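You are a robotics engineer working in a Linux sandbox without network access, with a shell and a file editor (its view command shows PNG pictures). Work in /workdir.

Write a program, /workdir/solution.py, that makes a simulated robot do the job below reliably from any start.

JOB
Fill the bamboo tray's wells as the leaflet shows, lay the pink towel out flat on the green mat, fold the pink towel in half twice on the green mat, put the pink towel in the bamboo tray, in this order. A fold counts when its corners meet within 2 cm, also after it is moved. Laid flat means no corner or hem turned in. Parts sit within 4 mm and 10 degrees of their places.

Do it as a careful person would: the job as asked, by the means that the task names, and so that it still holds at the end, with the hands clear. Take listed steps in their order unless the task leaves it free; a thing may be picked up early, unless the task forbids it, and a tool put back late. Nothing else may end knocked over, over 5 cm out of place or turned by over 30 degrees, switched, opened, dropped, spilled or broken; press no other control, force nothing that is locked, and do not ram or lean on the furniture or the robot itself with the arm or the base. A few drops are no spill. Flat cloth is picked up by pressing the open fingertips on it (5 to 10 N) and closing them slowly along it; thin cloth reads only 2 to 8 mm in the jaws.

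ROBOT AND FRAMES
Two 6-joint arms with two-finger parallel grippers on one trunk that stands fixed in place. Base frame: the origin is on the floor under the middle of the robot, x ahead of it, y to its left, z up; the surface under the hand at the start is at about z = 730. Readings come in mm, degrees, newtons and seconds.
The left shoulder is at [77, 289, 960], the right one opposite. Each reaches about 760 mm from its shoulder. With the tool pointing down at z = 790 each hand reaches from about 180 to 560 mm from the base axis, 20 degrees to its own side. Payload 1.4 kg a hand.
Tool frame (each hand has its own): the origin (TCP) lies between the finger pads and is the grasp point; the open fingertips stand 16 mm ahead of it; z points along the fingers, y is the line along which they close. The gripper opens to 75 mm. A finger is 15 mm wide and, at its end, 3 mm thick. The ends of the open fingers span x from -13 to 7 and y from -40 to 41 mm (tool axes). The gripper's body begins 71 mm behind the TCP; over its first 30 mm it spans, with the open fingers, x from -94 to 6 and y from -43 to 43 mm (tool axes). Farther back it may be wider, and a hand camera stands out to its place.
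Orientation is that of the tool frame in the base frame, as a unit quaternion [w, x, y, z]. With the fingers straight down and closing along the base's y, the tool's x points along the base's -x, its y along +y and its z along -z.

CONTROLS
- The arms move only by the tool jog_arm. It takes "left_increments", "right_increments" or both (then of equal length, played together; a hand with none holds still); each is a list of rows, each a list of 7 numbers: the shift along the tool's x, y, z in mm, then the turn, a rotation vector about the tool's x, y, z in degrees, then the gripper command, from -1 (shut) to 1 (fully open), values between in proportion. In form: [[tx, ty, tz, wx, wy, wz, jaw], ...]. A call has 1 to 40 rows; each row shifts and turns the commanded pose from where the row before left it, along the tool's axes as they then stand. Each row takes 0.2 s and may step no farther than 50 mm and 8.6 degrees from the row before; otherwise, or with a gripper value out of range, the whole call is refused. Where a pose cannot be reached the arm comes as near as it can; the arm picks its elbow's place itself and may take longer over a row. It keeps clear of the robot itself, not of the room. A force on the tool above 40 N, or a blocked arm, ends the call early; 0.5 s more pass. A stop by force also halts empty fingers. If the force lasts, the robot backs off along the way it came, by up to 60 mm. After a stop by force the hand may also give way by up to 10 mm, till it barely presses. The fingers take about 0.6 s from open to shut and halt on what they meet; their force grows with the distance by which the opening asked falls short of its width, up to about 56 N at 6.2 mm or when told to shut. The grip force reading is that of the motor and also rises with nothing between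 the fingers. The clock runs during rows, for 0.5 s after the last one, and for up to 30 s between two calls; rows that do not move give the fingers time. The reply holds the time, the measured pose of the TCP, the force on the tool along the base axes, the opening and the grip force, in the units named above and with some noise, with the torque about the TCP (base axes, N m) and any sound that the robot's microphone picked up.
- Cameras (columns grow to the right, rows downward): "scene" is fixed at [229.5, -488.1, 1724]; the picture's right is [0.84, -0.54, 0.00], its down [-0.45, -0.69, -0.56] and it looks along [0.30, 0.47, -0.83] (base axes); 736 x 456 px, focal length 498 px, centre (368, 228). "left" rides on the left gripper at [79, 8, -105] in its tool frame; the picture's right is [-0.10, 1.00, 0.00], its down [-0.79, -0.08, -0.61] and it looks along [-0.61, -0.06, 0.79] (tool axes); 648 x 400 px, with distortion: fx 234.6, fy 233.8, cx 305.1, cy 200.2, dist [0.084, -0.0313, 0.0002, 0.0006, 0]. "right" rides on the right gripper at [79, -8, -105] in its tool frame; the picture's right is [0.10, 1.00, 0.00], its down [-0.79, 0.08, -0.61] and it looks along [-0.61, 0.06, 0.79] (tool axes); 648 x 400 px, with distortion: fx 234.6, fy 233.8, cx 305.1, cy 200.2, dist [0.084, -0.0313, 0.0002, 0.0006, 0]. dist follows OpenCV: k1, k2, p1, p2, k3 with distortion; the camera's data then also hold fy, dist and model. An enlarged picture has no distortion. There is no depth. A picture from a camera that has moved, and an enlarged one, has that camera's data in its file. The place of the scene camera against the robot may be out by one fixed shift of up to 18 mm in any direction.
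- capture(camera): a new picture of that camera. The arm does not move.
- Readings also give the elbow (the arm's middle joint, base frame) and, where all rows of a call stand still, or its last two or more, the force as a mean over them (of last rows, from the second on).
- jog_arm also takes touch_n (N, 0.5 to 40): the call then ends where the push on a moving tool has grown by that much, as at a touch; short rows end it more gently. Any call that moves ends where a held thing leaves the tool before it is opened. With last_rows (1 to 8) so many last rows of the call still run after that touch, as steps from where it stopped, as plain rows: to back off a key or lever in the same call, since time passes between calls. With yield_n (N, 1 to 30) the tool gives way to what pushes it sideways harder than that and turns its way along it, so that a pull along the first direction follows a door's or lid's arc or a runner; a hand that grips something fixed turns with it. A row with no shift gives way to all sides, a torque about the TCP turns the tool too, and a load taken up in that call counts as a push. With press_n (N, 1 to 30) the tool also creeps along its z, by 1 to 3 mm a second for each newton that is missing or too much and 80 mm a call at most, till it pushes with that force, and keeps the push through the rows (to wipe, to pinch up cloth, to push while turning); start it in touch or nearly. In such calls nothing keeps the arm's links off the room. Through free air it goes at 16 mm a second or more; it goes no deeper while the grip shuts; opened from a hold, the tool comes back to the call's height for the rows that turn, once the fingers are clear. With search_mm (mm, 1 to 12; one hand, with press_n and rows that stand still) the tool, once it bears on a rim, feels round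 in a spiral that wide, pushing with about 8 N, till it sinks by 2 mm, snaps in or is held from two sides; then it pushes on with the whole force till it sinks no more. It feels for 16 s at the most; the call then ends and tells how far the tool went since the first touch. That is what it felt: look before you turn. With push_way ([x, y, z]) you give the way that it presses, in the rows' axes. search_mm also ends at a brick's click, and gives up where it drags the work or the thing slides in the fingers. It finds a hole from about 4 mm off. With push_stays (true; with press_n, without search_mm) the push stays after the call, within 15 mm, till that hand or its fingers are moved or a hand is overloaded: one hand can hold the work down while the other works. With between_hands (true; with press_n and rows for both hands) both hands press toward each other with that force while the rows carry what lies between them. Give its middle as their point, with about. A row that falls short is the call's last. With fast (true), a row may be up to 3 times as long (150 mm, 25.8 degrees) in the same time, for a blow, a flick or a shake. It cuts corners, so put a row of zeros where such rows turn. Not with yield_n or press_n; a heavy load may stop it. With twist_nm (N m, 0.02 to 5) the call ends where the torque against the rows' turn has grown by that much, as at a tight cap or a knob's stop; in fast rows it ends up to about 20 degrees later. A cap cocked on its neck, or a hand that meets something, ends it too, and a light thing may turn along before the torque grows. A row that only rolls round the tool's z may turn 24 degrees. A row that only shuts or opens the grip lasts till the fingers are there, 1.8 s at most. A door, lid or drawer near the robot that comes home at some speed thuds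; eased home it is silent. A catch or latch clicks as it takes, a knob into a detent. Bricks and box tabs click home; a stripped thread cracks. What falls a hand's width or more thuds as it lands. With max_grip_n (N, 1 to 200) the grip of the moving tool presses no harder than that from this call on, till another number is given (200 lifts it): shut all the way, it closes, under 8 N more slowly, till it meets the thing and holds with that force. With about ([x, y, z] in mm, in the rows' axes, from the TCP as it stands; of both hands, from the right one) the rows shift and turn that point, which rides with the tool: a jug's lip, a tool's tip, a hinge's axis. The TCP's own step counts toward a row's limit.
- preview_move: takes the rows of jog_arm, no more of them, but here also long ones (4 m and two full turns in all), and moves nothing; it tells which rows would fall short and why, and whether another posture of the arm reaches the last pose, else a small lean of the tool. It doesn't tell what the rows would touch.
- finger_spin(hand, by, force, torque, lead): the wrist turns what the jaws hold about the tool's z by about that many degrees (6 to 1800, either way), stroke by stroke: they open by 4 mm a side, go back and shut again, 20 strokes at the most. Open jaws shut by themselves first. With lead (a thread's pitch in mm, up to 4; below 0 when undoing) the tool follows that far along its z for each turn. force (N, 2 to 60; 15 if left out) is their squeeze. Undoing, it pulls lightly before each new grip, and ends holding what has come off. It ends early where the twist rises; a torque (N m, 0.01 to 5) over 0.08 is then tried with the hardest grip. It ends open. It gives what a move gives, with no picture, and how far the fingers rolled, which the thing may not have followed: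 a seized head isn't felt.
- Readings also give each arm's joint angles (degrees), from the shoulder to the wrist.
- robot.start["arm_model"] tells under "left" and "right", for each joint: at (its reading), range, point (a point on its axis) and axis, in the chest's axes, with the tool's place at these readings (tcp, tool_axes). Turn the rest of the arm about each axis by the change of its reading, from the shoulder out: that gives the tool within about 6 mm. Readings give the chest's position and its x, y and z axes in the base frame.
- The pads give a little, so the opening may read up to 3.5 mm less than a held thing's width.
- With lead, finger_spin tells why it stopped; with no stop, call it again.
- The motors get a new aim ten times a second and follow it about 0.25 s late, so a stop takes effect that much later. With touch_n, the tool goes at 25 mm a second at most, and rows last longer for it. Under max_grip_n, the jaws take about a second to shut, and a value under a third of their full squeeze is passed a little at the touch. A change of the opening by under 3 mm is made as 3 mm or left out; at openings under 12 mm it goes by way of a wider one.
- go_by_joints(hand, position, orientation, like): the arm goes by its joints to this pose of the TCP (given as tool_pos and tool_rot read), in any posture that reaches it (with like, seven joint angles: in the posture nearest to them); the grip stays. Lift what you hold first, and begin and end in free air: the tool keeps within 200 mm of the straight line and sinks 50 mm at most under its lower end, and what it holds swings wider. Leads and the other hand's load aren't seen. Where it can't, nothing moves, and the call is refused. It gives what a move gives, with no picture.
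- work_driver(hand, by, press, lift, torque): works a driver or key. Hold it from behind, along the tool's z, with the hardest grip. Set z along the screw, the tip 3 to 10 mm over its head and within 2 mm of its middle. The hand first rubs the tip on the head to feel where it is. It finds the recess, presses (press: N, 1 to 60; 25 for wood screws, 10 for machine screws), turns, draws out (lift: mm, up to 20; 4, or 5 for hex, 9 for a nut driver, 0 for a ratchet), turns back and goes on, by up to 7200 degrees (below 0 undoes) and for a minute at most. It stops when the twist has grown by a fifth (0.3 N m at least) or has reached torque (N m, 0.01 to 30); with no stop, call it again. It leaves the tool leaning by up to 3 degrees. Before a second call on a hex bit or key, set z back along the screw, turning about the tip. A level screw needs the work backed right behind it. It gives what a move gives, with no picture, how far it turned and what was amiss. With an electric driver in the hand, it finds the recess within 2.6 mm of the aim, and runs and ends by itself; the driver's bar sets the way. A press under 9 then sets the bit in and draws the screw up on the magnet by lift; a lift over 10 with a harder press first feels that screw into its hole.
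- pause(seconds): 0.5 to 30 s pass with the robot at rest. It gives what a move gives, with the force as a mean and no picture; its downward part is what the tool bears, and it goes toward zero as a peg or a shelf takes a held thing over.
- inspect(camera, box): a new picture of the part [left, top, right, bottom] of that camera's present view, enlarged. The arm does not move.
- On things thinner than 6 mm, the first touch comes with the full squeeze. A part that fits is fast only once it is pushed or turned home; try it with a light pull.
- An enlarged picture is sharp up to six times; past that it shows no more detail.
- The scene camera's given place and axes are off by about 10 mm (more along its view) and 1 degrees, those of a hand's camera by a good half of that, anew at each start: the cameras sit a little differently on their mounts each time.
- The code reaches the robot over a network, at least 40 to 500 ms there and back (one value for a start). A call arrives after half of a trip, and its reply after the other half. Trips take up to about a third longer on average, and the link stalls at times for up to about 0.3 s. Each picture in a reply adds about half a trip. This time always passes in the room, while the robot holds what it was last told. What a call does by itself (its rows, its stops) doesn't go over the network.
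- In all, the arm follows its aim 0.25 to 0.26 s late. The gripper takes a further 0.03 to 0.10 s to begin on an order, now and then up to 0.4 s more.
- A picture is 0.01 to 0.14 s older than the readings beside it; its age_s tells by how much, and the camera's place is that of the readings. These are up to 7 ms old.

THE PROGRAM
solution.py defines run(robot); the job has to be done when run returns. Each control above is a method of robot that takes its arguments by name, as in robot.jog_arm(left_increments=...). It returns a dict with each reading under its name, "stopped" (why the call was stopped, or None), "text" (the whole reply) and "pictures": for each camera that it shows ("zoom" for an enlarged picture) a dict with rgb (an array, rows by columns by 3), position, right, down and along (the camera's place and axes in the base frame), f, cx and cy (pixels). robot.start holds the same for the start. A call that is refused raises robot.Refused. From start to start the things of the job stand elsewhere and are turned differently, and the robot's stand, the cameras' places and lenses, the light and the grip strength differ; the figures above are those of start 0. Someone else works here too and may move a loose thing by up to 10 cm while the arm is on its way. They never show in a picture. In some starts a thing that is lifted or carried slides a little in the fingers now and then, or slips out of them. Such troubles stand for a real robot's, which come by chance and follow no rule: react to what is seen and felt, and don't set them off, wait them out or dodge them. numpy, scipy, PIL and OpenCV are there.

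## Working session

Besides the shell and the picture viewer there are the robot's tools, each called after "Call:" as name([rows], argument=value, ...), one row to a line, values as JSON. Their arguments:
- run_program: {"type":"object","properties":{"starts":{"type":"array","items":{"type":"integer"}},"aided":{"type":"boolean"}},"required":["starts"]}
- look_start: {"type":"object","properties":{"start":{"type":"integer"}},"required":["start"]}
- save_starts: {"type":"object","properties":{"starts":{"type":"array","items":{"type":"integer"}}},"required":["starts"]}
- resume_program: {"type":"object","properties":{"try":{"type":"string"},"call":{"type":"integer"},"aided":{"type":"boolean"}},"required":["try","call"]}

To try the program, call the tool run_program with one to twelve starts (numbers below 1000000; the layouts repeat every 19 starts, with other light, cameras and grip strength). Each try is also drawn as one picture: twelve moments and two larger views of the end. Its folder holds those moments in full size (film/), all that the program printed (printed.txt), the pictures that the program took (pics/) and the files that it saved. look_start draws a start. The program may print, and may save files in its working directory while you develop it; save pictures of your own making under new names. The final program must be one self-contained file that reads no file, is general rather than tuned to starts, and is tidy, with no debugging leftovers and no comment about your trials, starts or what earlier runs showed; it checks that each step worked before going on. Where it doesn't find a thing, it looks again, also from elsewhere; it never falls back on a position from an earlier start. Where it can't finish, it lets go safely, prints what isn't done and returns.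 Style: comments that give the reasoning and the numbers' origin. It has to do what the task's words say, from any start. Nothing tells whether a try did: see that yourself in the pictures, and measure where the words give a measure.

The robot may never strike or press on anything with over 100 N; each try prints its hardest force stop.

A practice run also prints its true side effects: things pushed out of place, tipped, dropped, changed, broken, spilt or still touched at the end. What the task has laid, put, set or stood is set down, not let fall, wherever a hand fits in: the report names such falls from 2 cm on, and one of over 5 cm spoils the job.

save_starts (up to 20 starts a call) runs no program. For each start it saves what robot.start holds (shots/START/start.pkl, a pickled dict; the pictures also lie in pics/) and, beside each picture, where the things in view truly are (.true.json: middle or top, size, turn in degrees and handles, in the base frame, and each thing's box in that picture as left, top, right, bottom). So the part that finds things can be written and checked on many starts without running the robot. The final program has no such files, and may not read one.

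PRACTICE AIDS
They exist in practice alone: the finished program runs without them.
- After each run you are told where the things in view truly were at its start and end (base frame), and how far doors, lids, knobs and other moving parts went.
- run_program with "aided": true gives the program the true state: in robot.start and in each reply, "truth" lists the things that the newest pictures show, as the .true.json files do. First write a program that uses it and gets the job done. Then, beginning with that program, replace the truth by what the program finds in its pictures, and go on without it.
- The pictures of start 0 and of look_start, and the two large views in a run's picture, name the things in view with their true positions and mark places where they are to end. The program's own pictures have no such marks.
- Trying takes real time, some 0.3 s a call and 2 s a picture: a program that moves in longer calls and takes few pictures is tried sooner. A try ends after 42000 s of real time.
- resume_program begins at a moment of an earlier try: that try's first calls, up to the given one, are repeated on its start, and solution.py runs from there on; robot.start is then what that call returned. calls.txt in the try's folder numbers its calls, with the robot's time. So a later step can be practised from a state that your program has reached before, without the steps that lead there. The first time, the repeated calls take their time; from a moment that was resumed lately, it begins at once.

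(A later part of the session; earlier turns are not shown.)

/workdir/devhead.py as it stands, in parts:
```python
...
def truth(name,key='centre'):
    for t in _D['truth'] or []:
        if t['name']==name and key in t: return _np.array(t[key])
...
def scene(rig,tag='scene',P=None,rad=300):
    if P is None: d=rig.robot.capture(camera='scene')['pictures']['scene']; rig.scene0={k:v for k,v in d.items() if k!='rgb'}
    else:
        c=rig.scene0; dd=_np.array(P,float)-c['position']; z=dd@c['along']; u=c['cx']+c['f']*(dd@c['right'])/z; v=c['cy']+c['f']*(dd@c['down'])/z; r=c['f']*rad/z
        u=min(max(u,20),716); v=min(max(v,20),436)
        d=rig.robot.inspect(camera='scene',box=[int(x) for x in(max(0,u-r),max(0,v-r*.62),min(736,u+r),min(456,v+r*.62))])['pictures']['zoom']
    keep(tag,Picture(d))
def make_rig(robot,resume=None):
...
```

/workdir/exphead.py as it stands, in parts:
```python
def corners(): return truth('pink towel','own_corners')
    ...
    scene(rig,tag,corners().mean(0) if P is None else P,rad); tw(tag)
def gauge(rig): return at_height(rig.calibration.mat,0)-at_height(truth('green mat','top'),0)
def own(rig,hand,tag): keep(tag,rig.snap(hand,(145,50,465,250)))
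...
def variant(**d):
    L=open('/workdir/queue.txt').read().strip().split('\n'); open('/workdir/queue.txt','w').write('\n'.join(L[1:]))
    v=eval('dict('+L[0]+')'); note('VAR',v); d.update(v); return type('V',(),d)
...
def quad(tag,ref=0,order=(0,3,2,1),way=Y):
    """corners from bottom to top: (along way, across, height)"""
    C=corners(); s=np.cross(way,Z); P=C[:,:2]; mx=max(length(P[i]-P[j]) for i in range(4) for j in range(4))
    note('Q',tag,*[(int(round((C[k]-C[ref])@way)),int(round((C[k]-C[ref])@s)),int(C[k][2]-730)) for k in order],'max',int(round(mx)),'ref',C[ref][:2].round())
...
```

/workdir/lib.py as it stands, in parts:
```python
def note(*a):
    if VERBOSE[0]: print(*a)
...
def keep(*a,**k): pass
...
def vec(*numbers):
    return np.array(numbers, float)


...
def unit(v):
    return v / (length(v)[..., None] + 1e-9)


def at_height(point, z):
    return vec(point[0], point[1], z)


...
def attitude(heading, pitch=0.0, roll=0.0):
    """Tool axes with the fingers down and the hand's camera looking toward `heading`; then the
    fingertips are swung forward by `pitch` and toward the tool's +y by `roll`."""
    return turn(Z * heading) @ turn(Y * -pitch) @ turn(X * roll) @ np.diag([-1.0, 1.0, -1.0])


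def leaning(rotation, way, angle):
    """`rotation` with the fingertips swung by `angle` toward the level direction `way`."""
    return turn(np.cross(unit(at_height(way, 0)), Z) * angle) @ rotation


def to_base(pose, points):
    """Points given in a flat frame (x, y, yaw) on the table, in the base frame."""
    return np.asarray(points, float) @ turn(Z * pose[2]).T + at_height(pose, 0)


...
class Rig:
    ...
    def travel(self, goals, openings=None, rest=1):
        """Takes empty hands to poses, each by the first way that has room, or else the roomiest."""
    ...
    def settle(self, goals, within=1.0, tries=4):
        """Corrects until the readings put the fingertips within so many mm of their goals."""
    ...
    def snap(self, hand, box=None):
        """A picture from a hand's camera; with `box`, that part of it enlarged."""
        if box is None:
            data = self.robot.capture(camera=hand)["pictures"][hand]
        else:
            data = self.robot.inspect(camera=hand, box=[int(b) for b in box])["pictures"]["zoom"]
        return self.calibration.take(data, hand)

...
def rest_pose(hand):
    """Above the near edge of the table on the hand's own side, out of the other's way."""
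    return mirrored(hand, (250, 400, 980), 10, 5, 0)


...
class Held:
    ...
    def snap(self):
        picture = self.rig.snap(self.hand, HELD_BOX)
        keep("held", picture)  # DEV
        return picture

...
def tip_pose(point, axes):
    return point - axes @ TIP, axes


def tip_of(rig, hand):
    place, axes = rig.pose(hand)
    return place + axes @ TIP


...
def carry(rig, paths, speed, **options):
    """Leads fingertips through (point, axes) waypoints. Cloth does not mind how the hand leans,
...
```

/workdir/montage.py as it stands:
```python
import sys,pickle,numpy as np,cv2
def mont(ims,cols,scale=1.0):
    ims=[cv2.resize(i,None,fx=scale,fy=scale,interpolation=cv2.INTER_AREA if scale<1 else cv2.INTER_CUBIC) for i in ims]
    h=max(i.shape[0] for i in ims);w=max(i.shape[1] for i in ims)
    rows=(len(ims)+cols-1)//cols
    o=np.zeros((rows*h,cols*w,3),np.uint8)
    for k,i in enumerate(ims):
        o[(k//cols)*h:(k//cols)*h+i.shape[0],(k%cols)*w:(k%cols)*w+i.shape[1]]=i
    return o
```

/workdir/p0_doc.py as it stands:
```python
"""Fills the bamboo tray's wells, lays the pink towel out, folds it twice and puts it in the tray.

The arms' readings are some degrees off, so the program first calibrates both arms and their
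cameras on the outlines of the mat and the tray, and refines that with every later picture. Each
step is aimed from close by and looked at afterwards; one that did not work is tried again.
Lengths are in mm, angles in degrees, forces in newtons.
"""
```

View /workdir/v/b.png

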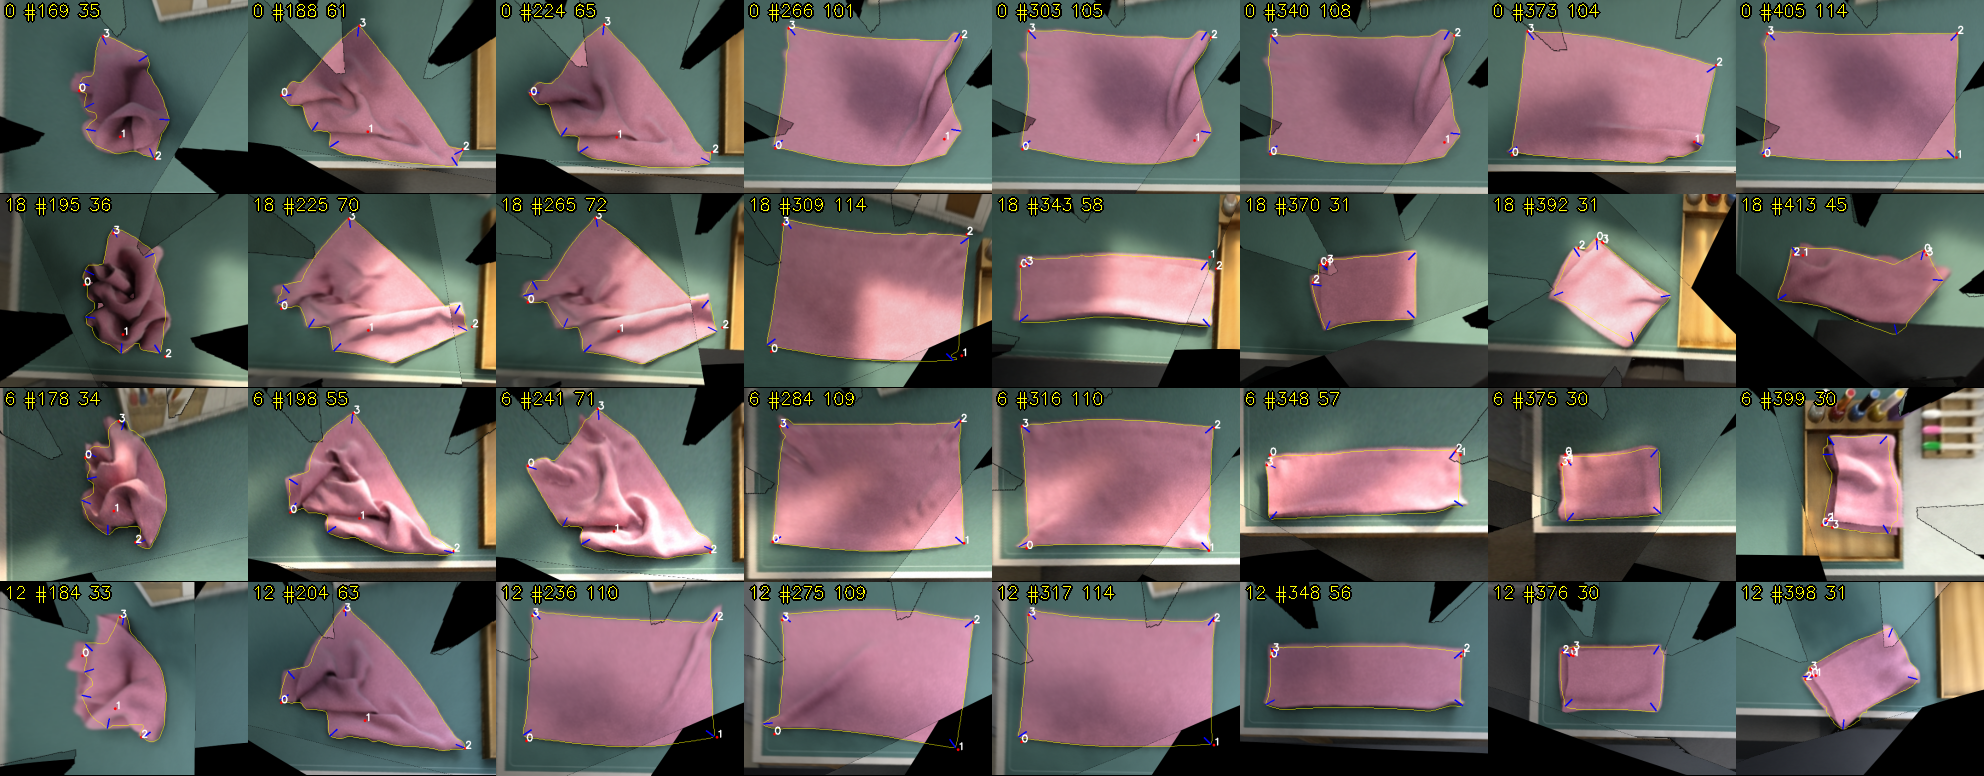

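```bash
cd /workdir && for r in 0 12 18 6; do echo == $r; ./lg 074_start$r 'PINCH|HANG|shift|SHEET' 150 | grep -B8 -A2 'HANG left' | grep -v 'SHEET' ; done
```

```text
== 0
#393 782s PINCH right shut [0.  3.9 3.2] w 4.7  c2[29.  2. 10.] c1[ -99. -136.    6.]
#408 825s shift [-2  5] 0.2 0.6
#412 832s PINCH left pressed [-0.7  0.5  0.9] w 49.9  c3[ -0. 127.   4.] c0[  -5. -139.    9.]
#414 836s PINCH left shut [1.7 2.5 0.9] w 3.4  c3[ -3. 116.   6.] c0[  -7. -119.    9.]
#416 842s shift [2 1] 0.8 0.5
#421 851s PINCH right pressed [2.  1.  4.6] w 49.9  c2[ -14. -126.    6.] c1[ -7. 150.   3.]
#423 860s PINCH right shut [6.4 0.4 4.2] w 5.7  c2[ -15. -106.    6.] c1[ -8. 134.   3.]
#428 869s HANG left c3[   8.    2. -118.] 119 c0[ -14.   15. -119.] 121
#428 869s HANG right c2[   5.  -12. -109.] 110 c1[  13.    5. -138.] 139
== 12
#303 502s PINCH right shut [-0.2  6.5  2.1] w 3.9  c2[24. -0. 11.]
#320 544s shift [-1  1] 0.1 0.5
#324 549s PINCH left pressed [0.6 0.9 1.6] w 49.9  c3[ -6. 125.   3.] c0[ -10. -151.    5.]
#326 557s PINCH left shut [1.2 3.9 1.9] w 5.8  c3[ -9. 109.   4.] c0[ -14. -128.    5.]
#328 562s shift [0 0] 1.6 0.5
#333 568s PINCH right pressed [-2.  -2.1  1.6] w 49.7  c2[  -9. -130.    9.] c1[-12. 146.   3.]
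#335 576s PINCH right shut [-1.9 -2.9  1.9] w 3.7  c2[ -16. -116.    7.] c1[-13. 122.   3.]
#340 583s HANG left c3[   1.    9. -121.] 121 c0[ -21.   13. -122.] 124
#340 583s HANG right c1[   1.   -7. -118.] 119 c2[  13.  -13. -118.] 120
== 18
#293 444s PINCH right shut [3.  6.  5.2] w 5.9  c2[30.  2.  1.]
#312 500s shift [1 1] 0.4 0.5
#318 508s PINCH left pressed [0.1 1.4 2.9] w 50.0  c3[ -6. 121.   3.] c0[  -9. -156.    3.]
#320 516s PINCH left shut [-0.6  3.8  3.1] w 7.2  c3[-11. 104.   3.] c0[ -13. -133.    3.]
#322 520s shift [-1  1] 0.8 0.5
#328 529s PINCH right pressed [0.3 0.1 2.8] w 50.0  c2[ -14. -133.    3.] c1[-20. 137.  11.]
#330 537s PINCH right shut [ 1.3 -1.3  2.6] w 6.5  c2[ -22. -110.    3.] c1[-19. 120.  11.]
#335 544s HANG left c3[  12.    8. -121.] 122 c0[ -20.   20. -125.] 128
#335 544s HANG right c2[  13.  -21. -102.] 105 c1[  -5.   -5. -134.] 134
== 6
#302 486s PINCH right shut [4.2 4.4 1.5] w 3.2  c1[-15.  12.   3.]
#319 530s shift [-2  1] 0.8 0.5
#324 536s PINCH left pressed [-0.   1.9  0.9] w 49.8  c3[-19. 129.   4.] c0[  -4. -136.   19.]
#326 549s PINCH left shut [7.2 4.1 1.2] w 3.6  c3[-19. 106.   4.] c0[ -13. -131.    7.]
#328 553s shift [1 0] 0.6 0.6
#333 560s PINCH right pressed [ 0.8 -0.9  1.9] w 50.0  c2[ -13. -133.    5.] c1[-11. 138.   3.]
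#335 568s PINCH right shut [ 0.9 -1.6  2.1] w 7.0  c2[ -13. -115.    7.] c1[-19. 120.   3.]
#340 576s HANG left c3[  5.  17. -99.] 101 c0[ -29.   10. -135.] 139
#340 576s HANG right c1[  23.   -8. -117.] 119 c2[  32.   -7. -116.] 120
```

```bash
cd /workdir; for r in 12 18 6; do echo == $r; ./lg 074_start$r 'PINCH|TOWEL seen| Q | W ' 150 | grep -B4 -A1 ' Q down' | cut -c1-150; done; grep -H 'TOWEL' runs/019_start15/log.txt | tail -3 | cut -c1-170;  grep -h ' F1 ' runs/07[0-3]*/log.txt
```

```text
== 12
#348 609s TOWEL seen [[374, 351, 733], [375, -62, 734], [386, -68, 740], [387, 347, 738]] 0.5 top 764.0 sides [413, 13, 415, 14] [419, 409]
#357 621s PINCH left pressed [-1.5  0.2  6.9] w 53.8  c1[ 49. -28.   4.] c2[ 59. -35.  10.]
#359 625s PINCH left shut [-5.7  2.   8.8] w 7.8  c1[ 42. -16.   4.] c2[ 46. -32.   3.]
#362 634s W 6.9 [ 2.2 -0.7 23.7]
#362 634s Q down (0, 0, 3) (-5, 13, 7) (-62, -12, 26) (-61, -2, 39) max 63
#366 644s Q unrolled (0, 0, 3) (-5, 13, 5) (18, 5, 7) (-6, -2, 27) max 25
== 18
#343 563s TOWEL seen [[367, 376, 737], [387, -35, 733], [362, -49, 733], [372, 363, 741]] 0.51 top 749.0 sides [411, 28, 412, 14] [425, 398]
#351 579s PINCH left pressed [ 0.3 -0.1  5.2] w 53.6  c2[ 43. -40.   3.] c1[ 68. -26.   3.]
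#353 582s PINCH left shut [-6.1  0.9  6.4] w 8.8  c2[ 43. -17.   3.] c1[ 62. -16.   3.]
#356 590s W 7.5 [ 0.6 -2.4 26.4]
#356 590s Q down (0, 0, 7) (-14, 4, 10) (-77, -15, 32) (-61, -26, 36) max 79
#360 601s Q unrolled (0, 0, 5) (-15, 39, 6) (-29, 44, 9) (-27, 38, 16) max 53
== 6
#348 598s TOWEL seen [[464, 347, 733], [464, -67, 737], [472, -57, 743], [442, 354, 742]] 0.51 top 758.0 sides [414, 14, 412, 24] [404, 421]
#356 611s PINCH left pressed [-1.1  0.5  4.6] w 53.6  c1[ 50. -30.   7.] c2[ 59. -20.  13.]
#358 619s PINCH left shut [-3.   8.2  4.4] w 8.8  c1[ 46. -25.   3.] c2[ 54. -20.  13.]
#361 627s W 7.0 [-1.1 -2.8 23.5]
#361 627s Q down (0, 0, 3) (9, -22, 12) (-51, -10, 37) (-70, -21, 38) max 79
#365 638s Q unrolled (0, 0, 3) (9, -22, 13) (-1, -8, 14) (-5, -16, 21) max 23
runs/019_start15/log.txt:#130 208s TOWEL open [[326, 247, 747], [317, -154, 739], [313, -167, 733], [329, 250, 733]] 0.5 top 754.0 sides [401, 14, 417, 14] [414, 404]
runs/019_start15/log.txt:#133 210s TOWEL free [[326, 247, 747], [317, -154, 739], [313, -167, 733], [329, 250, 733]] 0.5 top 754.0 sides [401, 14, 417, 14] [414, 404]
runs/019_start15/log.txt:#135 214s TOWEL end [[326, 247, 747], [317, -154, 739], [313, -167, 733], [329, 250, 733]] 0.5 top 754.0 sides [401, 14, 417, 14] [414, 404]
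#141 301s F1 -7 -32
#141 301s F1 -13 4
#151 280s F1 -2 8
#151 280s F1 -2 10
```

```bash
cd /workdir && cat devhead.py kv.py build.py; cat exp_flip.py | head -60; ls runs | tr '\n' ' '
```

```text
import pickle as _pk, time as _time, os as _os, traceback as _tb, copy as _copy
import numpy as _np
_np.set_printoptions(suppress=True, linewidth=200, precision=1)
_LOG=open('log.txt','w'); _KEPT=[]; _STATES={}; _D={'n':0,'t':0,'truth':None,'rig':None,'t0':_time.time()}
def note(*a):
    _LOG.write(f"#{_D['n']} {_D['t']:.0f}s "+' '.join(str(round(x,1)) if isinstance(x,float) else str(x) for x in a)+'\n'); _LOG.flush()
def keep(tag,picture,**extra):
    d={k:v for k,v in picture.__dict__.items() if k!='rgb'}
    d.update(extra); d.update(tag=tag,n=_D['n'],truth=_D['truth'],rgb=picture.rgb.round().astype('uint8'))
    import cv2
    d['rgb']=cv2.imencode('.png',d['rgb'])[1]
    if _D['rig'] is not None: d['state']=_D['rig'].calibration.state.copy()
    _KEPT.append(d)
def truth(name,key='centre'):
    for t in _D['truth'] or []:
        if t['name']==name and key in t: return _np.array(t[key])
class Proxy:
    def __init__(s,robot): s._r=robot; s.start=robot.start; s.Refused=robot.Refused; _D['truth']=robot.start.get('truth')
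    def __getattr__(s,name):
        f=getattr(s._r,name)
        def call(**k):
            if _D['rig'] is not None:
                _STATES[_D['n']]=_copy.deepcopy({a:b for a,b in _D['rig'].__dict__.items() if a not in('robot','reply','calibration')}|{'cal':_D['rig'].calibration.__dict__})
            _D['n']+=1; r=f(**k); _D['t']=r.get('t',_D['t'])
            if r.get('truth'):
                old={(t['name'],'centre' in t):t for t in _D['truth'] or []}; old.update({(t['name'],'centre' in t):t for t in r['truth']}); _D['truth']=list(old.values())
            if name not in('capture','inspect'):
                extra=[l[:170] for l in r['text'].split('\n') if not l.startswith(('left_','right_','chest','t:','right joints','left joints'))]
                hs=[h for h in('left','right') if h+'_increments' in k]
                note('  jog',len(k.get(hs[0]+'_increments')) if hs else name,{a:b for a,b in k.items() if 'incr' not in a} or '',*[f"{h[0]} {r[h+'_tool_pos']} F{r[h+'_ft_force']} w{r[h+'_width']} g{r[h+'_gripper_force']}" for h in hs],extra or '')
            return r
        return call
def scene(rig,tag='scene',P=None,rad=300):
    if P is None: d=rig.robot.capture(camera='scene')['pictures']['scene']; rig.scene0={k:v for k,v in d.items() if k!='rgb'}
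    else:
        c=rig.scene0; dd=_np.array(P,float)-c['position']; z=dd@c['along']; u=c['cx']+c['f']*(dd@c['right'])/z; v=c['cy']+c['f']*(dd@c['down'])/z; r=c['f']*rad/z
        u=min(max(u,20),716); v=min(max(v,20),436)
        d=rig.robot.inspect(camera='scene',box=[int(x) for x in(max(0,u-r),max(0,v-r*.62),min(736,u+r),min(456,v+r*.62))])['pictures']['zoom']
    keep(tag,Picture(d))
def make_rig(robot,resume=None):
    robot=Proxy(robot)
    if resume is None:
        rig=Rig(robot); rig.scene0={k:v for k,v in robot.start['pictures']['scene'].items() if k!='rgb'}
    else:
        st=_pk.load(open(f'/workdir/runs/{resume[0]}/states.pkl','rb'))[resume[1]]
        rig=Rig.__new__(Rig); rig.calibration=Calibration.__new__(Calibration); rig.calibration.__dict__.update(st.pop('cal')); rig.__dict__.update(st); rig.robot=robot; _D['n']=resume[1]
        rig._read(robot.start); rig.aim=dict(rig.joints)
    _D['rig']=rig; return rig
def finish():
    if _D['rig'] is not None: _STATES[_D['n']]=_copy.deepcopy({a:b for a,b in _D['rig'].__dict__.items() if a not in('robot','reply','calibration')}|{'cal':_D['rig'].calibration.__dict__})
    note('real time',_time.time()-_D['t0']); _pk.dump(_KEPT,open('kept.pkl','wb')); _pk.dump(_STATES,open('states.pkl','wb'))
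"""kept.pkl viewer: kv.py run [sel] [cols] [width]; sel = tag names or indices (comma list, a:b ranges)"""
import sys,pickle,glob,numpy as np,cv2
import lib
from montage import mont
def folder(s):
    g=sorted(glob.glob('/workdir/runs/*'+s)) if not s[0].isdigit() or '_' not in s else sorted(glob.glob('/workdir/runs/'+s))
    return g[-1]
def kept(s):
    out=[]
    for d in pickle.load(open(folder(s)+'/kept.pkl','rb')):
        p=lib.Picture.__new__(lib.Picture); p.__dict__.update(d); p.rgb=cv2.imdecode(d['rgb'],1).astype(np.float32); out.append(p)
    return out
def u8(a): return np.ascontiguousarray(np.clip(a,0,255).astype(np.uint8))
def save(name,rgb): cv2.imwrite('/workdir/v/'+name+'.png',u8(rgb)[:,:,::-1])
def tr(p,name,key='centre'):
    for t in p.truth or []:
        if t['name']==name and key in t: return np.array(t[key])
def label(im,text):
    im=u8(im); cv2.putText(im,text,(4,16),0,0.55,(0,0,0),3); cv2.putText(im,text,(4,16),0,0.55,(255,255,0),1); return im
def select(K,sel):
    idx=[]
    for s in sel.split(','):
        if ':' in s: idx+=list(range(len(K)))[slice(*[int(x) if x else None for x in s.split(':')])]
        elif s.lstrip('-').isdigit(): idx.append(int(s)%len(K))
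        else: idx+=[i for i,p in enumerate(K) if p.tag.startswith(s)]
    return sorted(set(idx))
if __name__=='__main__':
    K=kept(sys.argv[1])
    if len(sys.argv)<3: print(' '.join(f'{i}:{p.tag}#{p.n}' for i,p in enumerate(K))); sys.exit()
    idx=select(K,sys.argv[2]); cols=int(sys.argv[3]) if len(sys.argv)>3 else 3; w=int(sys.argv[4]) if len(sys.argv)>4 else 500
    save('a',mont([label(cv2.resize(K[i].rgb,None,fx=w/K[i].rgb.shape[1],fy=w/K[i].rgb.shape[1],interpolation=cv2.INTER_AREA),f'{i} {K[i].tag} #{K[i].n}') for i in idx],cols))
import sys,glob,re
mode=sys.argv[1] if len(sys.argv)>1 else 'dev'
parts=sorted(glob.glob('p[1-8]_*.py'))
body=''.join(open(p).read() for p in parts)
if mode=='final':
    src=open('p0_doc.py').read()+body+open('p9_run.py').read()
    src=''.join(l for l in src.splitlines(True) if not l.rstrip().endswith('# DEV'))
else:
    src=open('devhead.py').read()+body+open('exphead.py').read()+open('p9_run.py' if mode=='dev' else mode).read()
    src+='''
_run=run
def run(robot):
    try: _run(robot)
    except Exception as e: note(_tb.format_exc()); print('EXC',repr(e)[:200])
    finally: finish()
'''
open('solution.py','w').write(src); compile(src,'solution.py','exec')
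open('lib.py','w').write('def note(*a):\n    if VERBOSE[0]: print(*a)\nVERBOSE=[0]\ndef keep(*a,**k): pass\n'+body)
def run(robot):
    rig=make_rig(robot,('053_start15',124)); old(rig); rig.snap('left'); h='left'
    V=variant(a=30,o=50,press=10,side=60,lean=55,top=110,adj=0,zend=26,shift=0)
    C=corners()+gauge(rig); v=unit(at_height(C[0]-C[1],0)); u=np.cross(v,Z)
    p=at_height(C[1],730)+V.a*v-V.side*u; ax=plan_pinch(rig,h,p,bearing(u),0)[0]
    qpinch(rig,h,p,ax,V.o,V.press,8); own(rig,h,'own'); shot(rig,'pinched',p,150); quad('pinched')
    q=at_height(C[0],730)-(V.a+V.o/2-V.adj)*v-(V.side+V.shift)*u
    def key(f,z,l): return (p+f*(q-p)+z*Z,leaning(ax,-v,l*V.lean))
    carry(rig,{h:[key(.04,35,0),key(.2,.8*V.top,.3),key(.45,V.top,.7)]},90,rest=1); shot(rig,'mid',(p+q)/2+40*Z,260); quad('mid')
    carry(rig,{h:[key(.75,.75*V.top,1),key(.93,V.zend+22,1),key(1,V.zend,1)]},90,rest=1); shot(rig,'down',q-50*v,170); quad('down'); note(rig.width)
    rig.grip({h:[15,30,45]}); quad('open'); rig.shift({h:-45*rig.pose(h)[1][:,2]+15*Z},60); rig.shift({h:80*Z}); quad('away'); park(rig,h); shot(rig,'free',q-50*v,170); quad('free')
002_start4 003_start0 003_start4 005_start15 006_start13 007_start1 007_start22 007_start24 007_start28 007_start6 007_start8 008_start12 008_start13 008_start15 009_start13 010_start13 011_start0 011_start12 011_start15 011_start16 011_start2 011_start9 012_start0 012_start15 012_start9 013_start12 013_start15 013_start9 014_start15 015_start15 016_start15 017_start15 018_start15 019_start15 020_start15 021_start15 022_start15 023_start15 024_start15 025_start15 026_start15 027_start15 028_start15 029_start15 030_start15 031_start15 032_start15 033_start15 034_start15 035_start13 035_start28 035_start6 035_start8 036_start28 037_start15 037_start28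 037_start6 038_start15 038_start28 038_start6 039_start12 039_start28 039_start8 040_start28 040_start4 040_start8 041_start4 041_start5 041_start6 041_start8 042_start4 042_start5 042_start6 043_start20 043_start24 043_start25 043_start26 043_start29 044_start15 045_start15 046_start15 047_start15 048_start15 049_start15 050_start15 051_start15 052_start15 053_start15 054_start15 055_start15 056_start15 057_start15 058_start15 059_start15 060_start15 061_start15 062_start15 063_start15 064_start15 065_start15 066_start15 067_start15 068_start15 069_start15 070_start15 070_start9 071_start0 071_start18 071_start6 071_start9 072_start9 073_start0 073_start12 073_start18 073_start6 074_start0 074_start12 074_start18 074_start6 
```

```bash
cd /workdir && python - <<'E'
s=open('exphead.py').read()
s=s.replace("def gauge(rig): return at_height(rig.calibration.mat,0)-at_height(truth('green mat','top'),0)",
"def ccal(rig): return to_base(rig.calibration.mat,corners()-at_height(truth('green mat','top'),0))")
s=s.replace("corners()+gauge(rig)","ccal(rig)")
open('exphead.py','w').write(s)
E
cat > exp.py <<'E'
def run(robot):
    rig=make_rig(robot,('074_start12',376)); h='left'; rig.snap(h)
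    V=variant(z=3,into=0,off=14,order='ab',lean=0,opening=0)
    C=ccal(rig); L1=at_height(C[np.argmin(C[:,2])],730); al=Y; ac=X
    quad('before',0,(0,3,2,1))
    rig.travel({'right':rest_pose('right')})
    for k in V.order:
        way,side={'a':(-al,-ac),'b':(-ac,-al),'d':(-unit(al+ac),0*Z)}[k]
        ax=leaning(attitude({'a':0,'b':-90,'d':-45}[k]),-way,V.lean)
        p=L1+V.off*side+(V.into-3)*way+V.z*Z
        rig.travel({h:tip_pose(p-40*way+70*Z,ax)},{h:V.opening})
        carry(rig,{h:[(p-40*way,ax)]},100); rig.settle({h:tip_pose(p-40*way,ax)},1.0,2)
        carry(rig,{h:[(p,ax)]},40,rest=1); note('AT',tip_of(rig,h)-p); quad('pushed '+k,0,(0,3,2,1)); scene(rig,'pushed',L1,90)
        carry(rig,{h:[(p-25*way,ax),(p-30*way+70*Z,ax)]},70,rest=1); quad('after '+k,0,(0,3,2,1))
    ax=attitude(-135,10); rig.travel({h:tip_pose(L1+vec(30,30,60),ax)},{h:75}); keep('own',rig.snap(h,(185,60,425,210))); quad('end',0,(0,3,2,1))
E
printf 'z=3\nz=3,order="d",into=6\nz=3,into=5,lean=25\n' > queue.txt; python build.py exp.py
```

```text
(no output)
```

Call:
resume_program(try="074_start12", call=376, aided=true)

```text
start 12: the program ran to its end; ended at 690 s after 17 calls; force stops 0; side effects: none; picture: runs/075_start12/film.png
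truly, at the start (base frame, mm): base coat bottle middle [448.0, -383.0, 772.0], turned -88.0 degrees; colour coat bottle middle [381.0, -336.0, 772.0], turned -88.0 degrees; gloss coat bottle middle [314.0, -289.0, 772.0], turned -88.0 degrees; nail oil bottle middle [449.0, -283.0, 772.0], turned -88.0 degrees; sanding block middle [313.0, -387.0, 772.0], turned -88.0 degrees; pink towel middle [432.0, 149.0, 752.0], its own corners [[501.0, 236.0, 733.0], [386.0, 165.0, 733.0], [324.0, 108.0, 734.0], [585.0, 154.0, 733.0]], 28% lying open; green mat top [510.0, -35.0, 730.0], turned 90.0 degrees; bamboo tray top [385.0, -336.0, 735.0], turned -88.0 degrees; bamboo tray middle [411.0, -335.0, 743.0], turned -88.0 degrees; swatch stick middle [474.0, -568.0, 748.0], turned 89.0 degrees; leaflet middle [742.0, -97.0, 863.0], turned -78.0 degrees; swatch stick middle [508.0, -568.0, 748.0], turned 90.0 degrees
truly, at the end (base frame, mm): base coat bottle middle [545.0, -252.0, 775.0], turned -88.0 degrees; colour coat bottle middle [545.0, -292.0, 775.0], turned -88.0 degrees; gloss coat bottle middle [546.0, -331.0, 775.0], turned -87.0 degrees; nail oil bottle middle [550.0, -372.0, 775.0], turned -88.0 degrees; sanding block middle [551.0, -409.0, 775.0], turned -88.0 degrees; pink towel middle [320.0, 243.0, 743.0], its own corners [[375.0, 338.0, 733.0], [374.0, 335.0, 757.0], [379.0, 354.0, 733.0], [385.0, 334.0, 736.0]], 26% lying open; green mat top [510.0, -35.0, 730.0], turned 90.0 degrees; bamboo tray top [385.0, -336.0, 735.0], turned -88.0 degrees; bamboo tray middle [411.0, -335.0, 743.0], turned -88.0 degrees; swatch stick middle [474.0, -568.0, 748.0], turned 89.0 degrees; swatch stick middle [508.0, -568.0, 748.0], turned 90.0 degrees; swatch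 stick middle [541.0, -568.0, 748.0], turned 91.0 degrees; stick rest middle [560.0, -570.0, 737.0], turned -90.0 degrees; swatch stick middle [579.0, -568.0, 748.0], turned 89.0 degrees
```

```bash
cd /workdir; ./last 1 ' Q |AT |VAR|Error|Trouble|real' 130; python kv.py 075_start12 0: 3 600
```

```text
== 075_start12
#377 0s VAR {'z': 3}
#377 0s Q before (0, 0, 3) (-5, 13, 5) (18, 5, 7) (-5, -2, 24) max 24 ref [380. 340.]
#382 673s AT [ 1.8 -0.7 -0.4]
#382 673s Q pushed a (0, 0, 3) (-2, 11, 8) (4, 2, 6) (-11, -4, 44) max 17 ref [382. 332.]
#384 676s Q after a (0, 0, 3) (-4, 12, 5) (16, 4, 3) (-4, -2, 25) max 22 ref [382. 337.]
#389 685s AT [ 0.6  0.7 -0.7]
#389 685s Q pushed b (0, 0, 3) (-5, 4, 4) (17, 0, 8) (-5, -4, 27) max 22 ref [372. 338.]
#391 688s Q after b (0, 0, 3) (-4, 10, 6) (16, 4, 3) (-3, -1, 27) max 21 ref [375. 338.]
#393 690s Q end (0, 0, 3) (-4, 10, 6) (16, 4, 3) (-3, -1, 27) max 21 ref [375. 338.]
#393 690s real time 1159.2
```

View /workdir/v/a.png

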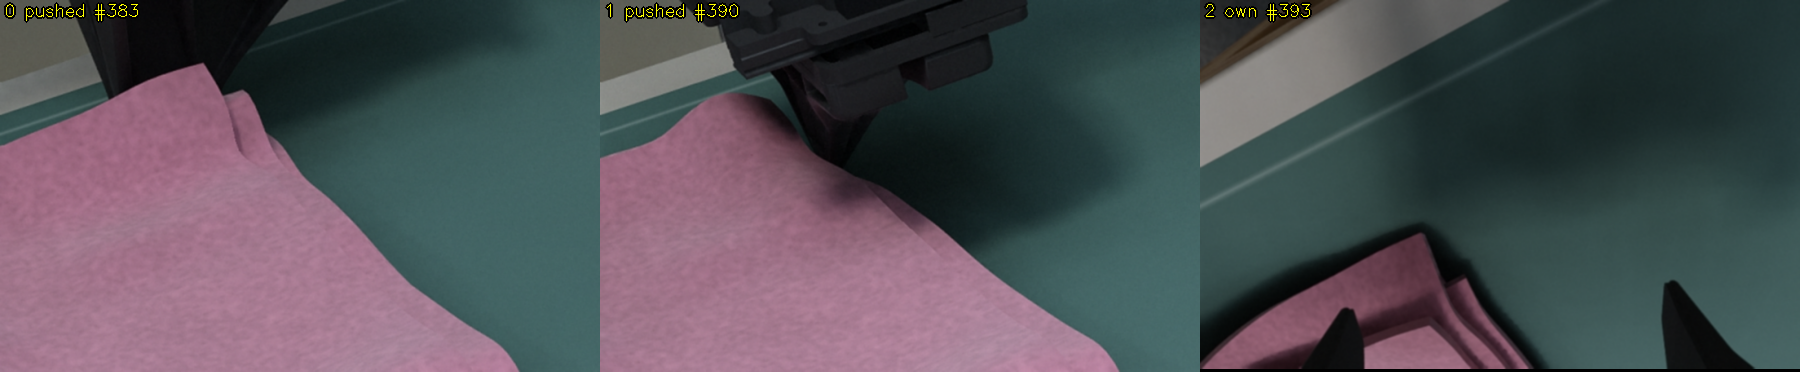

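```bash
cd /workdir; cat > exp.py <<'E'
def run(robot):
    rig=make_rig(robot,('074_start12',376)); h='left'; rig.snap(h)
    C=ccal(rig); L1=at_height(C[np.argmin(C[:,2])],730); al=Y; ac=X
    quad('before',0,(0,3,2,1))
    ax=attitude(0)
    p=L1-60*al-25*ac
    rig.travel({h:tip_pose(p+70*Z,ax),'right':rest_pose('right')},{h:0})
    for z in (22,18,14,11,8):
        carry(rig,{h:[(p+40*Z,ax)]},100); carry(rig,{h:[(p+z*Z,ax)]},50); rig.settle({h:tip_pose(p+z*Z,ax)},1.0,1)
        carry(rig,{h:[(p+z*Z+25*al,ax)]},40,rest=1); note('AT',z,tip_of(rig,h)-p,rig.reply['left_ft_force']); quad('wiped',0,(0,3,2,1))
        carry(rig,{h:[(p+25*al+40*Z,ax)]},70,rest=1); quad('after',0,(0,3,2,1))
E
python build.py exp.py
```

```text
(no output)
```

Call:
resume_program(try="074_start12", call=376, aided=true)

```text
start 12: the program ran to its end; ended at 703 s after 26 calls; force stops 0; side effects: none; picture: runs/076_start12/film.png
truly, at the start (base frame, mm): base coat bottle middle [448.0, -383.0, 772.0], turned -88.0 degrees; colour coat bottle middle [381.0, -336.0, 772.0], turned -88.0 degrees; gloss coat bottle middle [314.0, -289.0, 772.0], turned -88.0 degrees; nail oil bottle middle [449.0, -283.0, 772.0], turned -88.0 degrees; sanding block middle [313.0, -387.0, 772.0], turned -88.0 degrees; pink towel middle [432.0, 149.0, 752.0], its own corners [[501.0, 236.0, 733.0], [386.0, 165.0, 733.0], [324.0, 108.0, 734.0], [585.0, 154.0, 733.0]], 28% lying open; green mat top [510.0, -35.0, 730.0], turned 90.0 degrees; bamboo tray top [385.0, -336.0, 735.0], turned -88.0 degrees; bamboo tray middle [411.0, -335.0, 743.0], turned -88.0 degrees; swatch stick middle [474.0, -568.0, 748.0], turned 89.0 degrees; leaflet middle [742.0, -97.0, 863.0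], turned -78.0 degrees; swatch stick middle [508.0, -568.0, 748.0], turned 90.0 degrees
truly, at the end (base frame, mm): base coat bottle middle [545.0, -252.0, 775.0], turned -88.0 degrees; colour coat bottle middle [545.0, -292.0, 775.0], turned -88.0 degrees; gloss coat bottle middle [546.0, -331.0, 775.0], turned -87.0 degrees; nail oil bottle middle [550.0, -372.0, 775.0], turned -88.0 degrees; sanding block middle [551.0, -409.0, 775.0], turned -88.0 degrees; pink towel middle [334.0, 306.0, 743.0], its own corners [[365.0, 414.0, 733.0], [364.0, 412.0, 753.0], [365.0, 432.0, 737.0], [379.0, 412.0, 736.0]], 27% lying open; green mat top [510.0, -35.0, 730.0], turned 90.0 degrees; bamboo tray top [385.0, -336.0, 735.0], turned -88.0 degrees; bamboo tray middle [411.0, -335.0, 743.0], turned -88.0 degrees; swatch stick middle [474.0, -568.0, 748.0], turned 89.0 degrees; swatch stick middle [508.0, -568.0, 748.0], turned 90.0 degrees; swatch stick middle [541.0, -568.0, 748.0], turned 91.0 degrees; stick rest middle [560.0, -570.0, 737.0], turned -90.0 degrees; swatch stick middle [579.0, -568.0, 748.0], turned 89.0 degrees
```

```bash
cd /workdir; ./last 1 ' Q |AT |VAR|Error|Trouble|real' 130
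```

```text
== 076_start12
#377 0s Q before (0, 0, 3) (-5, 13, 5) (18, 5, 7) (-5, -2, 24) max 24 ref [380. 340.]
#381 671s AT 22 [-0.2 24.6 20.8] [1.6, -0.6, -1.1]
#381 671s Q wiped (0, 0, 3) (-5, 14, 6) (18, 5, 8) (-4, -2, 23) max 25 ref [380. 340.]
#382 672s Q after (0, 0, 3) (-5, 13, 6) (18, 5, 7) (-5, -2, 24) max 24 ref [380. 340.]
#386 678s AT 18 [ 1.3 25.2 17.6] [1.4, -0.7, -0.8]
#386 678s Q wiped (0, 0, 3) (-3, 14, 5) (18, 3, 7) (-2, -1, 25) max 24 ref [377. 361.]
#387 680s Q after (0, 0, 3) (-4, 14, 6) (18, 3, 8) (-2, -1, 23) max 25 ref [377. 361.]
#391 685s AT 14 [ 0.7 22.2 14.2] [1.1, -0.9, 1.1]
#391 685s Q wiped (0, 0, 3) (-3, 13, 6) (18, 1, 8) (-2, -2, 23) max 24 ref [373. 382.]
#392 687s Q after (0, 0, 3) (-2, 14, 6) (19, 2, 8) (-1, -1, 23) max 24 ref [372. 382.]
#396 693s AT 11 [-0.8 18.9 11.1] [-0.4, -2.2, 4.1]
#396 693s Q wiped (0, 0, 3) (-2, 14, 6) (18, 1, 8) (-2, -1, 23) max 24 ref [369. 397.]
#397 695s Q after (0, 0, 3) (-2, 14, 6) (18, 1, 8) (-2, -1, 23) max 24 ref [368. 400.]
#401 701s AT 8 [-2.6 12.8  9.2] [-1.8, -3.6, 7.5]
#401 701s Q wiped (0, 0, 3) (-2, 14, 6) (18, 0, 7) (-2, -1, 23) max 24 ref [366. 406.]
#402 703s Q after (0, 0, 3) (-2, 14, 6) (18, 0, 7) (-2, -1, 23) max 24 ref [365. 414.]
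#402 703s real time 79.1
```

```bash
cd /workdir; f(){ ./lg $1 "$2" 135 | awk -v a=$3 -v b=$4 '{n=substr($1,2)+0} n>=a&&n<=b'; }; f 074_start0 'PINCH.*shut|SPAN|shift|left the|lost|stop' 189 262; echo; f 074_start18 'PINCH.*shut|SPAN|shift|left the|lost|stop' 226 305; echo; f 074_start6 'PINCH.*shut|SPAN|shift|left the|lost|stop' 199 280
```

```text
#191 332s shift [0 0] 0.1 0.7
#197 349s PINCH left shut [ 0.7 -2.   3.9] w 0.0  c3[30.  3.  3.]
#199 351s shift [  3 -10] 0.4 0.7
#207 365s PINCH left shut [-1.5 -2.4  4. ] w 0.0  c3[41. -3.  3.]
#209 368s shift [9 1] 0.2 0.7
#217 382s PINCH left shut [ 2.5 -1.8  3. ] w 0.0  c3[42. -4.  3.]
#227 401s shift [-1  0] 0.1 0.7
#234 419s PINCH left shut [ 3.  -2.8  5.2] w 0.5  c3[29.  1.  7.]
#236 421s shift [ 2 -2] 0.8 0.7
#243 439s PINCH left shut [ 5.1 -2.   3.8] w 3.9  c3[33. 14.  3.]
#245 443s shift [13  1] 1.4 0.6
#252 459s PINCH right shut [7.6 5.3 2. ] w 6.8  c2[30.  1.  2.]
#255 468s   jog 10 {'touch_n': 5} l [405.6, 303.4, 1034.4] F[1.6, -0.3, 1.5] w3.6 g15.2 r [399.8, -11.2, 1025.2] F[-3.1, -2.6, -2.2] w6
#256 470s   jog 9 {'touch_n': 5} l [407.1, 306.0, 1035.6] F[-2.9, -0.5, -1.9] w3.6 g14.7 r [400.7, -14.5, 1027.0] F[-2.1, -1.7, -1.3] w
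#257 471s   jog 9 {'touch_n': 5} l [406.6, 310.3, 1035.0] F[1.9, -0.5, 1.7] w3.6 g15.4 r [402.2, -13.3, 1030.0] F[-3.8, -2.5, -2.6] w6.
#257 471s SPAN 334.1 326.0 True {'left': 3.6, 'right': 6.8}

#228 334s shift [ 2 -2] 0.1 0.7
#236 349s PINCH left shut [-3.6  2.2  4.5] w 0.0  c3[25.  5.  3.]
#238 351s shift [ 4 -1] 0.2 0.7
#246 362s PINCH left shut [-2.  -1.7  4.6] w 0.0  c3[32. 11.  4.]
#248 363s shift [6 3] 0.1 0.7
#256 374s PINCH left shut [-3.3  1.1  4.1] w 0.0  c3[39.  6.  4.]
#268 399s shift [ 2 -1] 0.1 0.7
#274 408s PINCH left shut [-2.   1.4  3.9] w 0.0  c3[25.  2.  3.]
#276 410s shift [ 6 -4] 0.2 0.7
#284 425s PINCH left shut [-2.9 -0.1  3.8] w 5.2  c3[29.  8. 14.]
#286 429s shift [0 1] 0.6 0.7
#293 444s PINCH right shut [3.  6.  5.2] w 5.9  c2[30.  2.  1.]
#296 452s   jog 11 {'touch_n': 5} l [368.5, 344.1, 1030.1] F[1.8, 0.0, 1.2] w2.2 g55.1 r [360.7, 1.2, 1038.1] F[-1.8, -2.5, -1.9] w5.4 
#297 454s   jog 6 {'touch_n': 5} l [368.6, 348.4, 1030.9] F[0.8, -1.0, 0.2] w2.2 g54.6 r [362.1, 1.8, 1038.3] F[-0.3, -0.5, -2.0] w5.4 
#298 455s   jog 6 {'touch_n': 5} l [368.1, 348.1, 1030.4] F[0.5, -1.3, -0.5] w2.2 g55.5 r [362.7, 2.3, 1039.3] F[1.3, 3.1, 1.1] w5.4 g7
#298 455s SPAN 361.5 326.0 True {'left': 2.2, 'right': 5.4}

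#201 284s shift [-2  0] 0.1 0.7
#209 295s PINCH left shut [13.7 -6.7  7.2] w 0.0  c3[28.  4.  6.]
#211 297s shift [14  5] 0.3 0.7
#220 312s PINCH left shut [17.8 -7.2  5.3] w 0.0  c3[30. 13.  5.]
#222 314s shift [21  2] 0.7 0.7
#228 328s PINCH left shut [14.1 -6.   5.2] w 4.2  c3[37. 36.  3.]
#230 332s shift [25 -9] 2.5 0.7
#232 334s shift [ 25 -14] 2.2 0.7
#234 336s shift [ 25 -12] 1.9 0.7
#244 355s shift [0 0] 0.6 0.7
#252 367s PINCH left shut [16.9 -3.5  6.9] w 0.0  c3[27. 11.  4.]
#254 370s shift [ 9 16] 0.6 0.7
#263 388s PINCH left shut [20.1 -6.   5.6] w 4.6  c3[29.  7.  3.]
#265 392s shift [24 15] 2.1 0.7
#270 410s PINCH right shut [7.1 4.  0.6] w 6.2  c2[28. -0. 12.]
#273 417s   jog 8 {'touch_n': 5} l [460.7, 313.1, 1034.4] F[1.1, 1.0, 1.3] w4.2 g6.7 r [450.7, -21.3, 1024.2] F[1.6, 1.0, 0.3] w6.0 g6.
#274 419s   jog 8 {'touch_n': 5} l [459.9, 317.3, 1035.9] F[0.3, -0.7, -0.4] w4.2 g6.8 r [450.6, -28.3, 1026.3] F[-2.0, -2.6, -1.6] w6.
#275 420s   jog 7 {'touch_n': 5} l [457.9, 317.7, 1034.6] F[-0.6, -0.8, -1.2] w4.2 g6.7 r [450.0, -30.5, 1024.9] F[2.6, 1.9, 1.0] w6.0 
#275 420s SPAN 356.0 326.0 True {'left': 4.2, 'right': 6.0}
```

```bash
cd /workdir && ./lg 074_start6 'jog' 400 | awk '{n=substr($1,2)+0} n>=259&&n<=279' | sed -E 's/\[-?[0-9.]+, -?[0-9.]+, (-?[0-9.]+)\] F/z\1 F/g' | cut -c1-190; grep -n "def press_down" -A14 p4_parts.py
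```

```text
#259 376s   jog 8 {'press_n': 8, 'push_way': [0.648, 0.01, 0.762]} l z753.1 F[-2.7, 0.8, 3.5] w40.0 g0.1 
#260 379s   jog 8 {'press_n': 8, 'push_way': [0.651, 0.009, 0.759]} l z750.5 F[-2.6, 0.2, 10.5] w40.0 g0.2 
#261 381s   jog 8 {'press_n': 8, 'push_way': [0.68, 0.017, 0.733]} l z750.2 F[-3.5, 1.0, 9.2] w40.0 g0.0 
#262 388s   jog 8 {'press_n': 8, 'push_way': [0.688, 0.012, 0.726]} l z749.8 F[-4.5, 1.9, 9.9] w4.6 g9.0 
#264 392s   jog 17  r z844.5 F[-1.9, -1.3, 0.0] w75.0 g0.1 
#266 395s   jog 6  r z764.3 F[-0.8, -0.9, 2.1] w40.0 g0.0 
#268 397s   jog 8 {'press_n': 8, 'push_way': [0.002, 0.004, 1.0]} r z745.5 F[-3.8, -2.4, 16.8] w39.8 g0.0 
#269 410s   jog 8 {'press_n': 8, 'push_way': [-0.004, 0.004, 1.0]} r z746.2 F[-0.8, -1.6, 8.4] w6.2 g8.6 
#271 412s   jog 6  l z775.1 F[1.3, -0.8, -1.8] w4.4 g8.2 r z792.4 F[-0.4, 0.4, -2.0] w6.0 g6.3 
#272 416s   jog 18  l z1033.7 F[-2.1, -0.3, -2.0] w4.2 g6.7 r z1028.5 F[-3.3, -2.5, -3.4] w6.0 g6.4 
#273 417s   jog 8 {'touch_n': 5} l z1034.4 F[1.1, 1.0, 1.3] w4.2 g6.7 r z1024.2 F[1.6, 1.0, 0.3] w6.0 g6.3 ["stopped in row 3 (right hand): the force on the tool changed by as much as was as
#274 419s   jog 8 {'touch_n': 5} l z1035.9 F[0.3, -0.7, -0.4] w4.2 g6.8 r z1026.3 F[-2.0, -2.6, -1.6] w6.0 g6.8 ["stopped in row 4 (right hand): the force on the tool changed by as much as w
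#275 420s   jog 7 {'touch_n': 5} l z1034.6 F[-0.6, -0.8, -1.2] w4.2 g6.7 r z1024.9 F[2.6, 1.9, 1.0] w6.0 g6.7 ["stopped in row 4 (right hand): the force on the tool changed by as much as was
#276 423s   jog 11  l z1030.9 F[2.4, 0.1, 1.7] w4.2 g6.6 r z1030.3 F[-0.8, -1.1, -3.0] w6.0 g6.2 
#277 428s   jog 20  l z763.5 F[-7.2, -0.2, 0.4] w4.2 g7.2 r z754.2 F[3.0, 2.9, 3.1] w4.0 g59.8 
#278 435s   jog 3  l z764.1 F[-0.1, 0.4, -0.3] w36.2 g0.1 r z754.7 F[0.9, 0.1, 1.7] w36.0 g0.0 
#279 437s   jog 8  l z818.8 F[0.3, -0.4, -1.8] w36.2 g0.1 r z809.7 F[6.0, 2.3, 0.2] w36.0 g0.0 
294:def press_down(rig, hand, force, openings, **options):
295-    """Lets the hand creep straight down till it presses with that force, a row for each opening."""
296-    down = [round(float(k), 3) for k in -rig.pose(hand)[1][2]]
297-    return rig.grip({hand: openings}, press_n=force, push_way=down, **options)
298-
299-
300-HELD_BOX = (205, 80, 405, 275)  # holds all of a gripped part
301-
302-
303-class Held:
304-    """A part that a hand has just gripped where it stood; the pads have centred and squared it."""
305-
306-    def __init__(self, rig, hand, part, foot):
307-        self.rig, self.hand, self.part = rig, hand, part
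308-        place, axes = rig.pose(hand)
```

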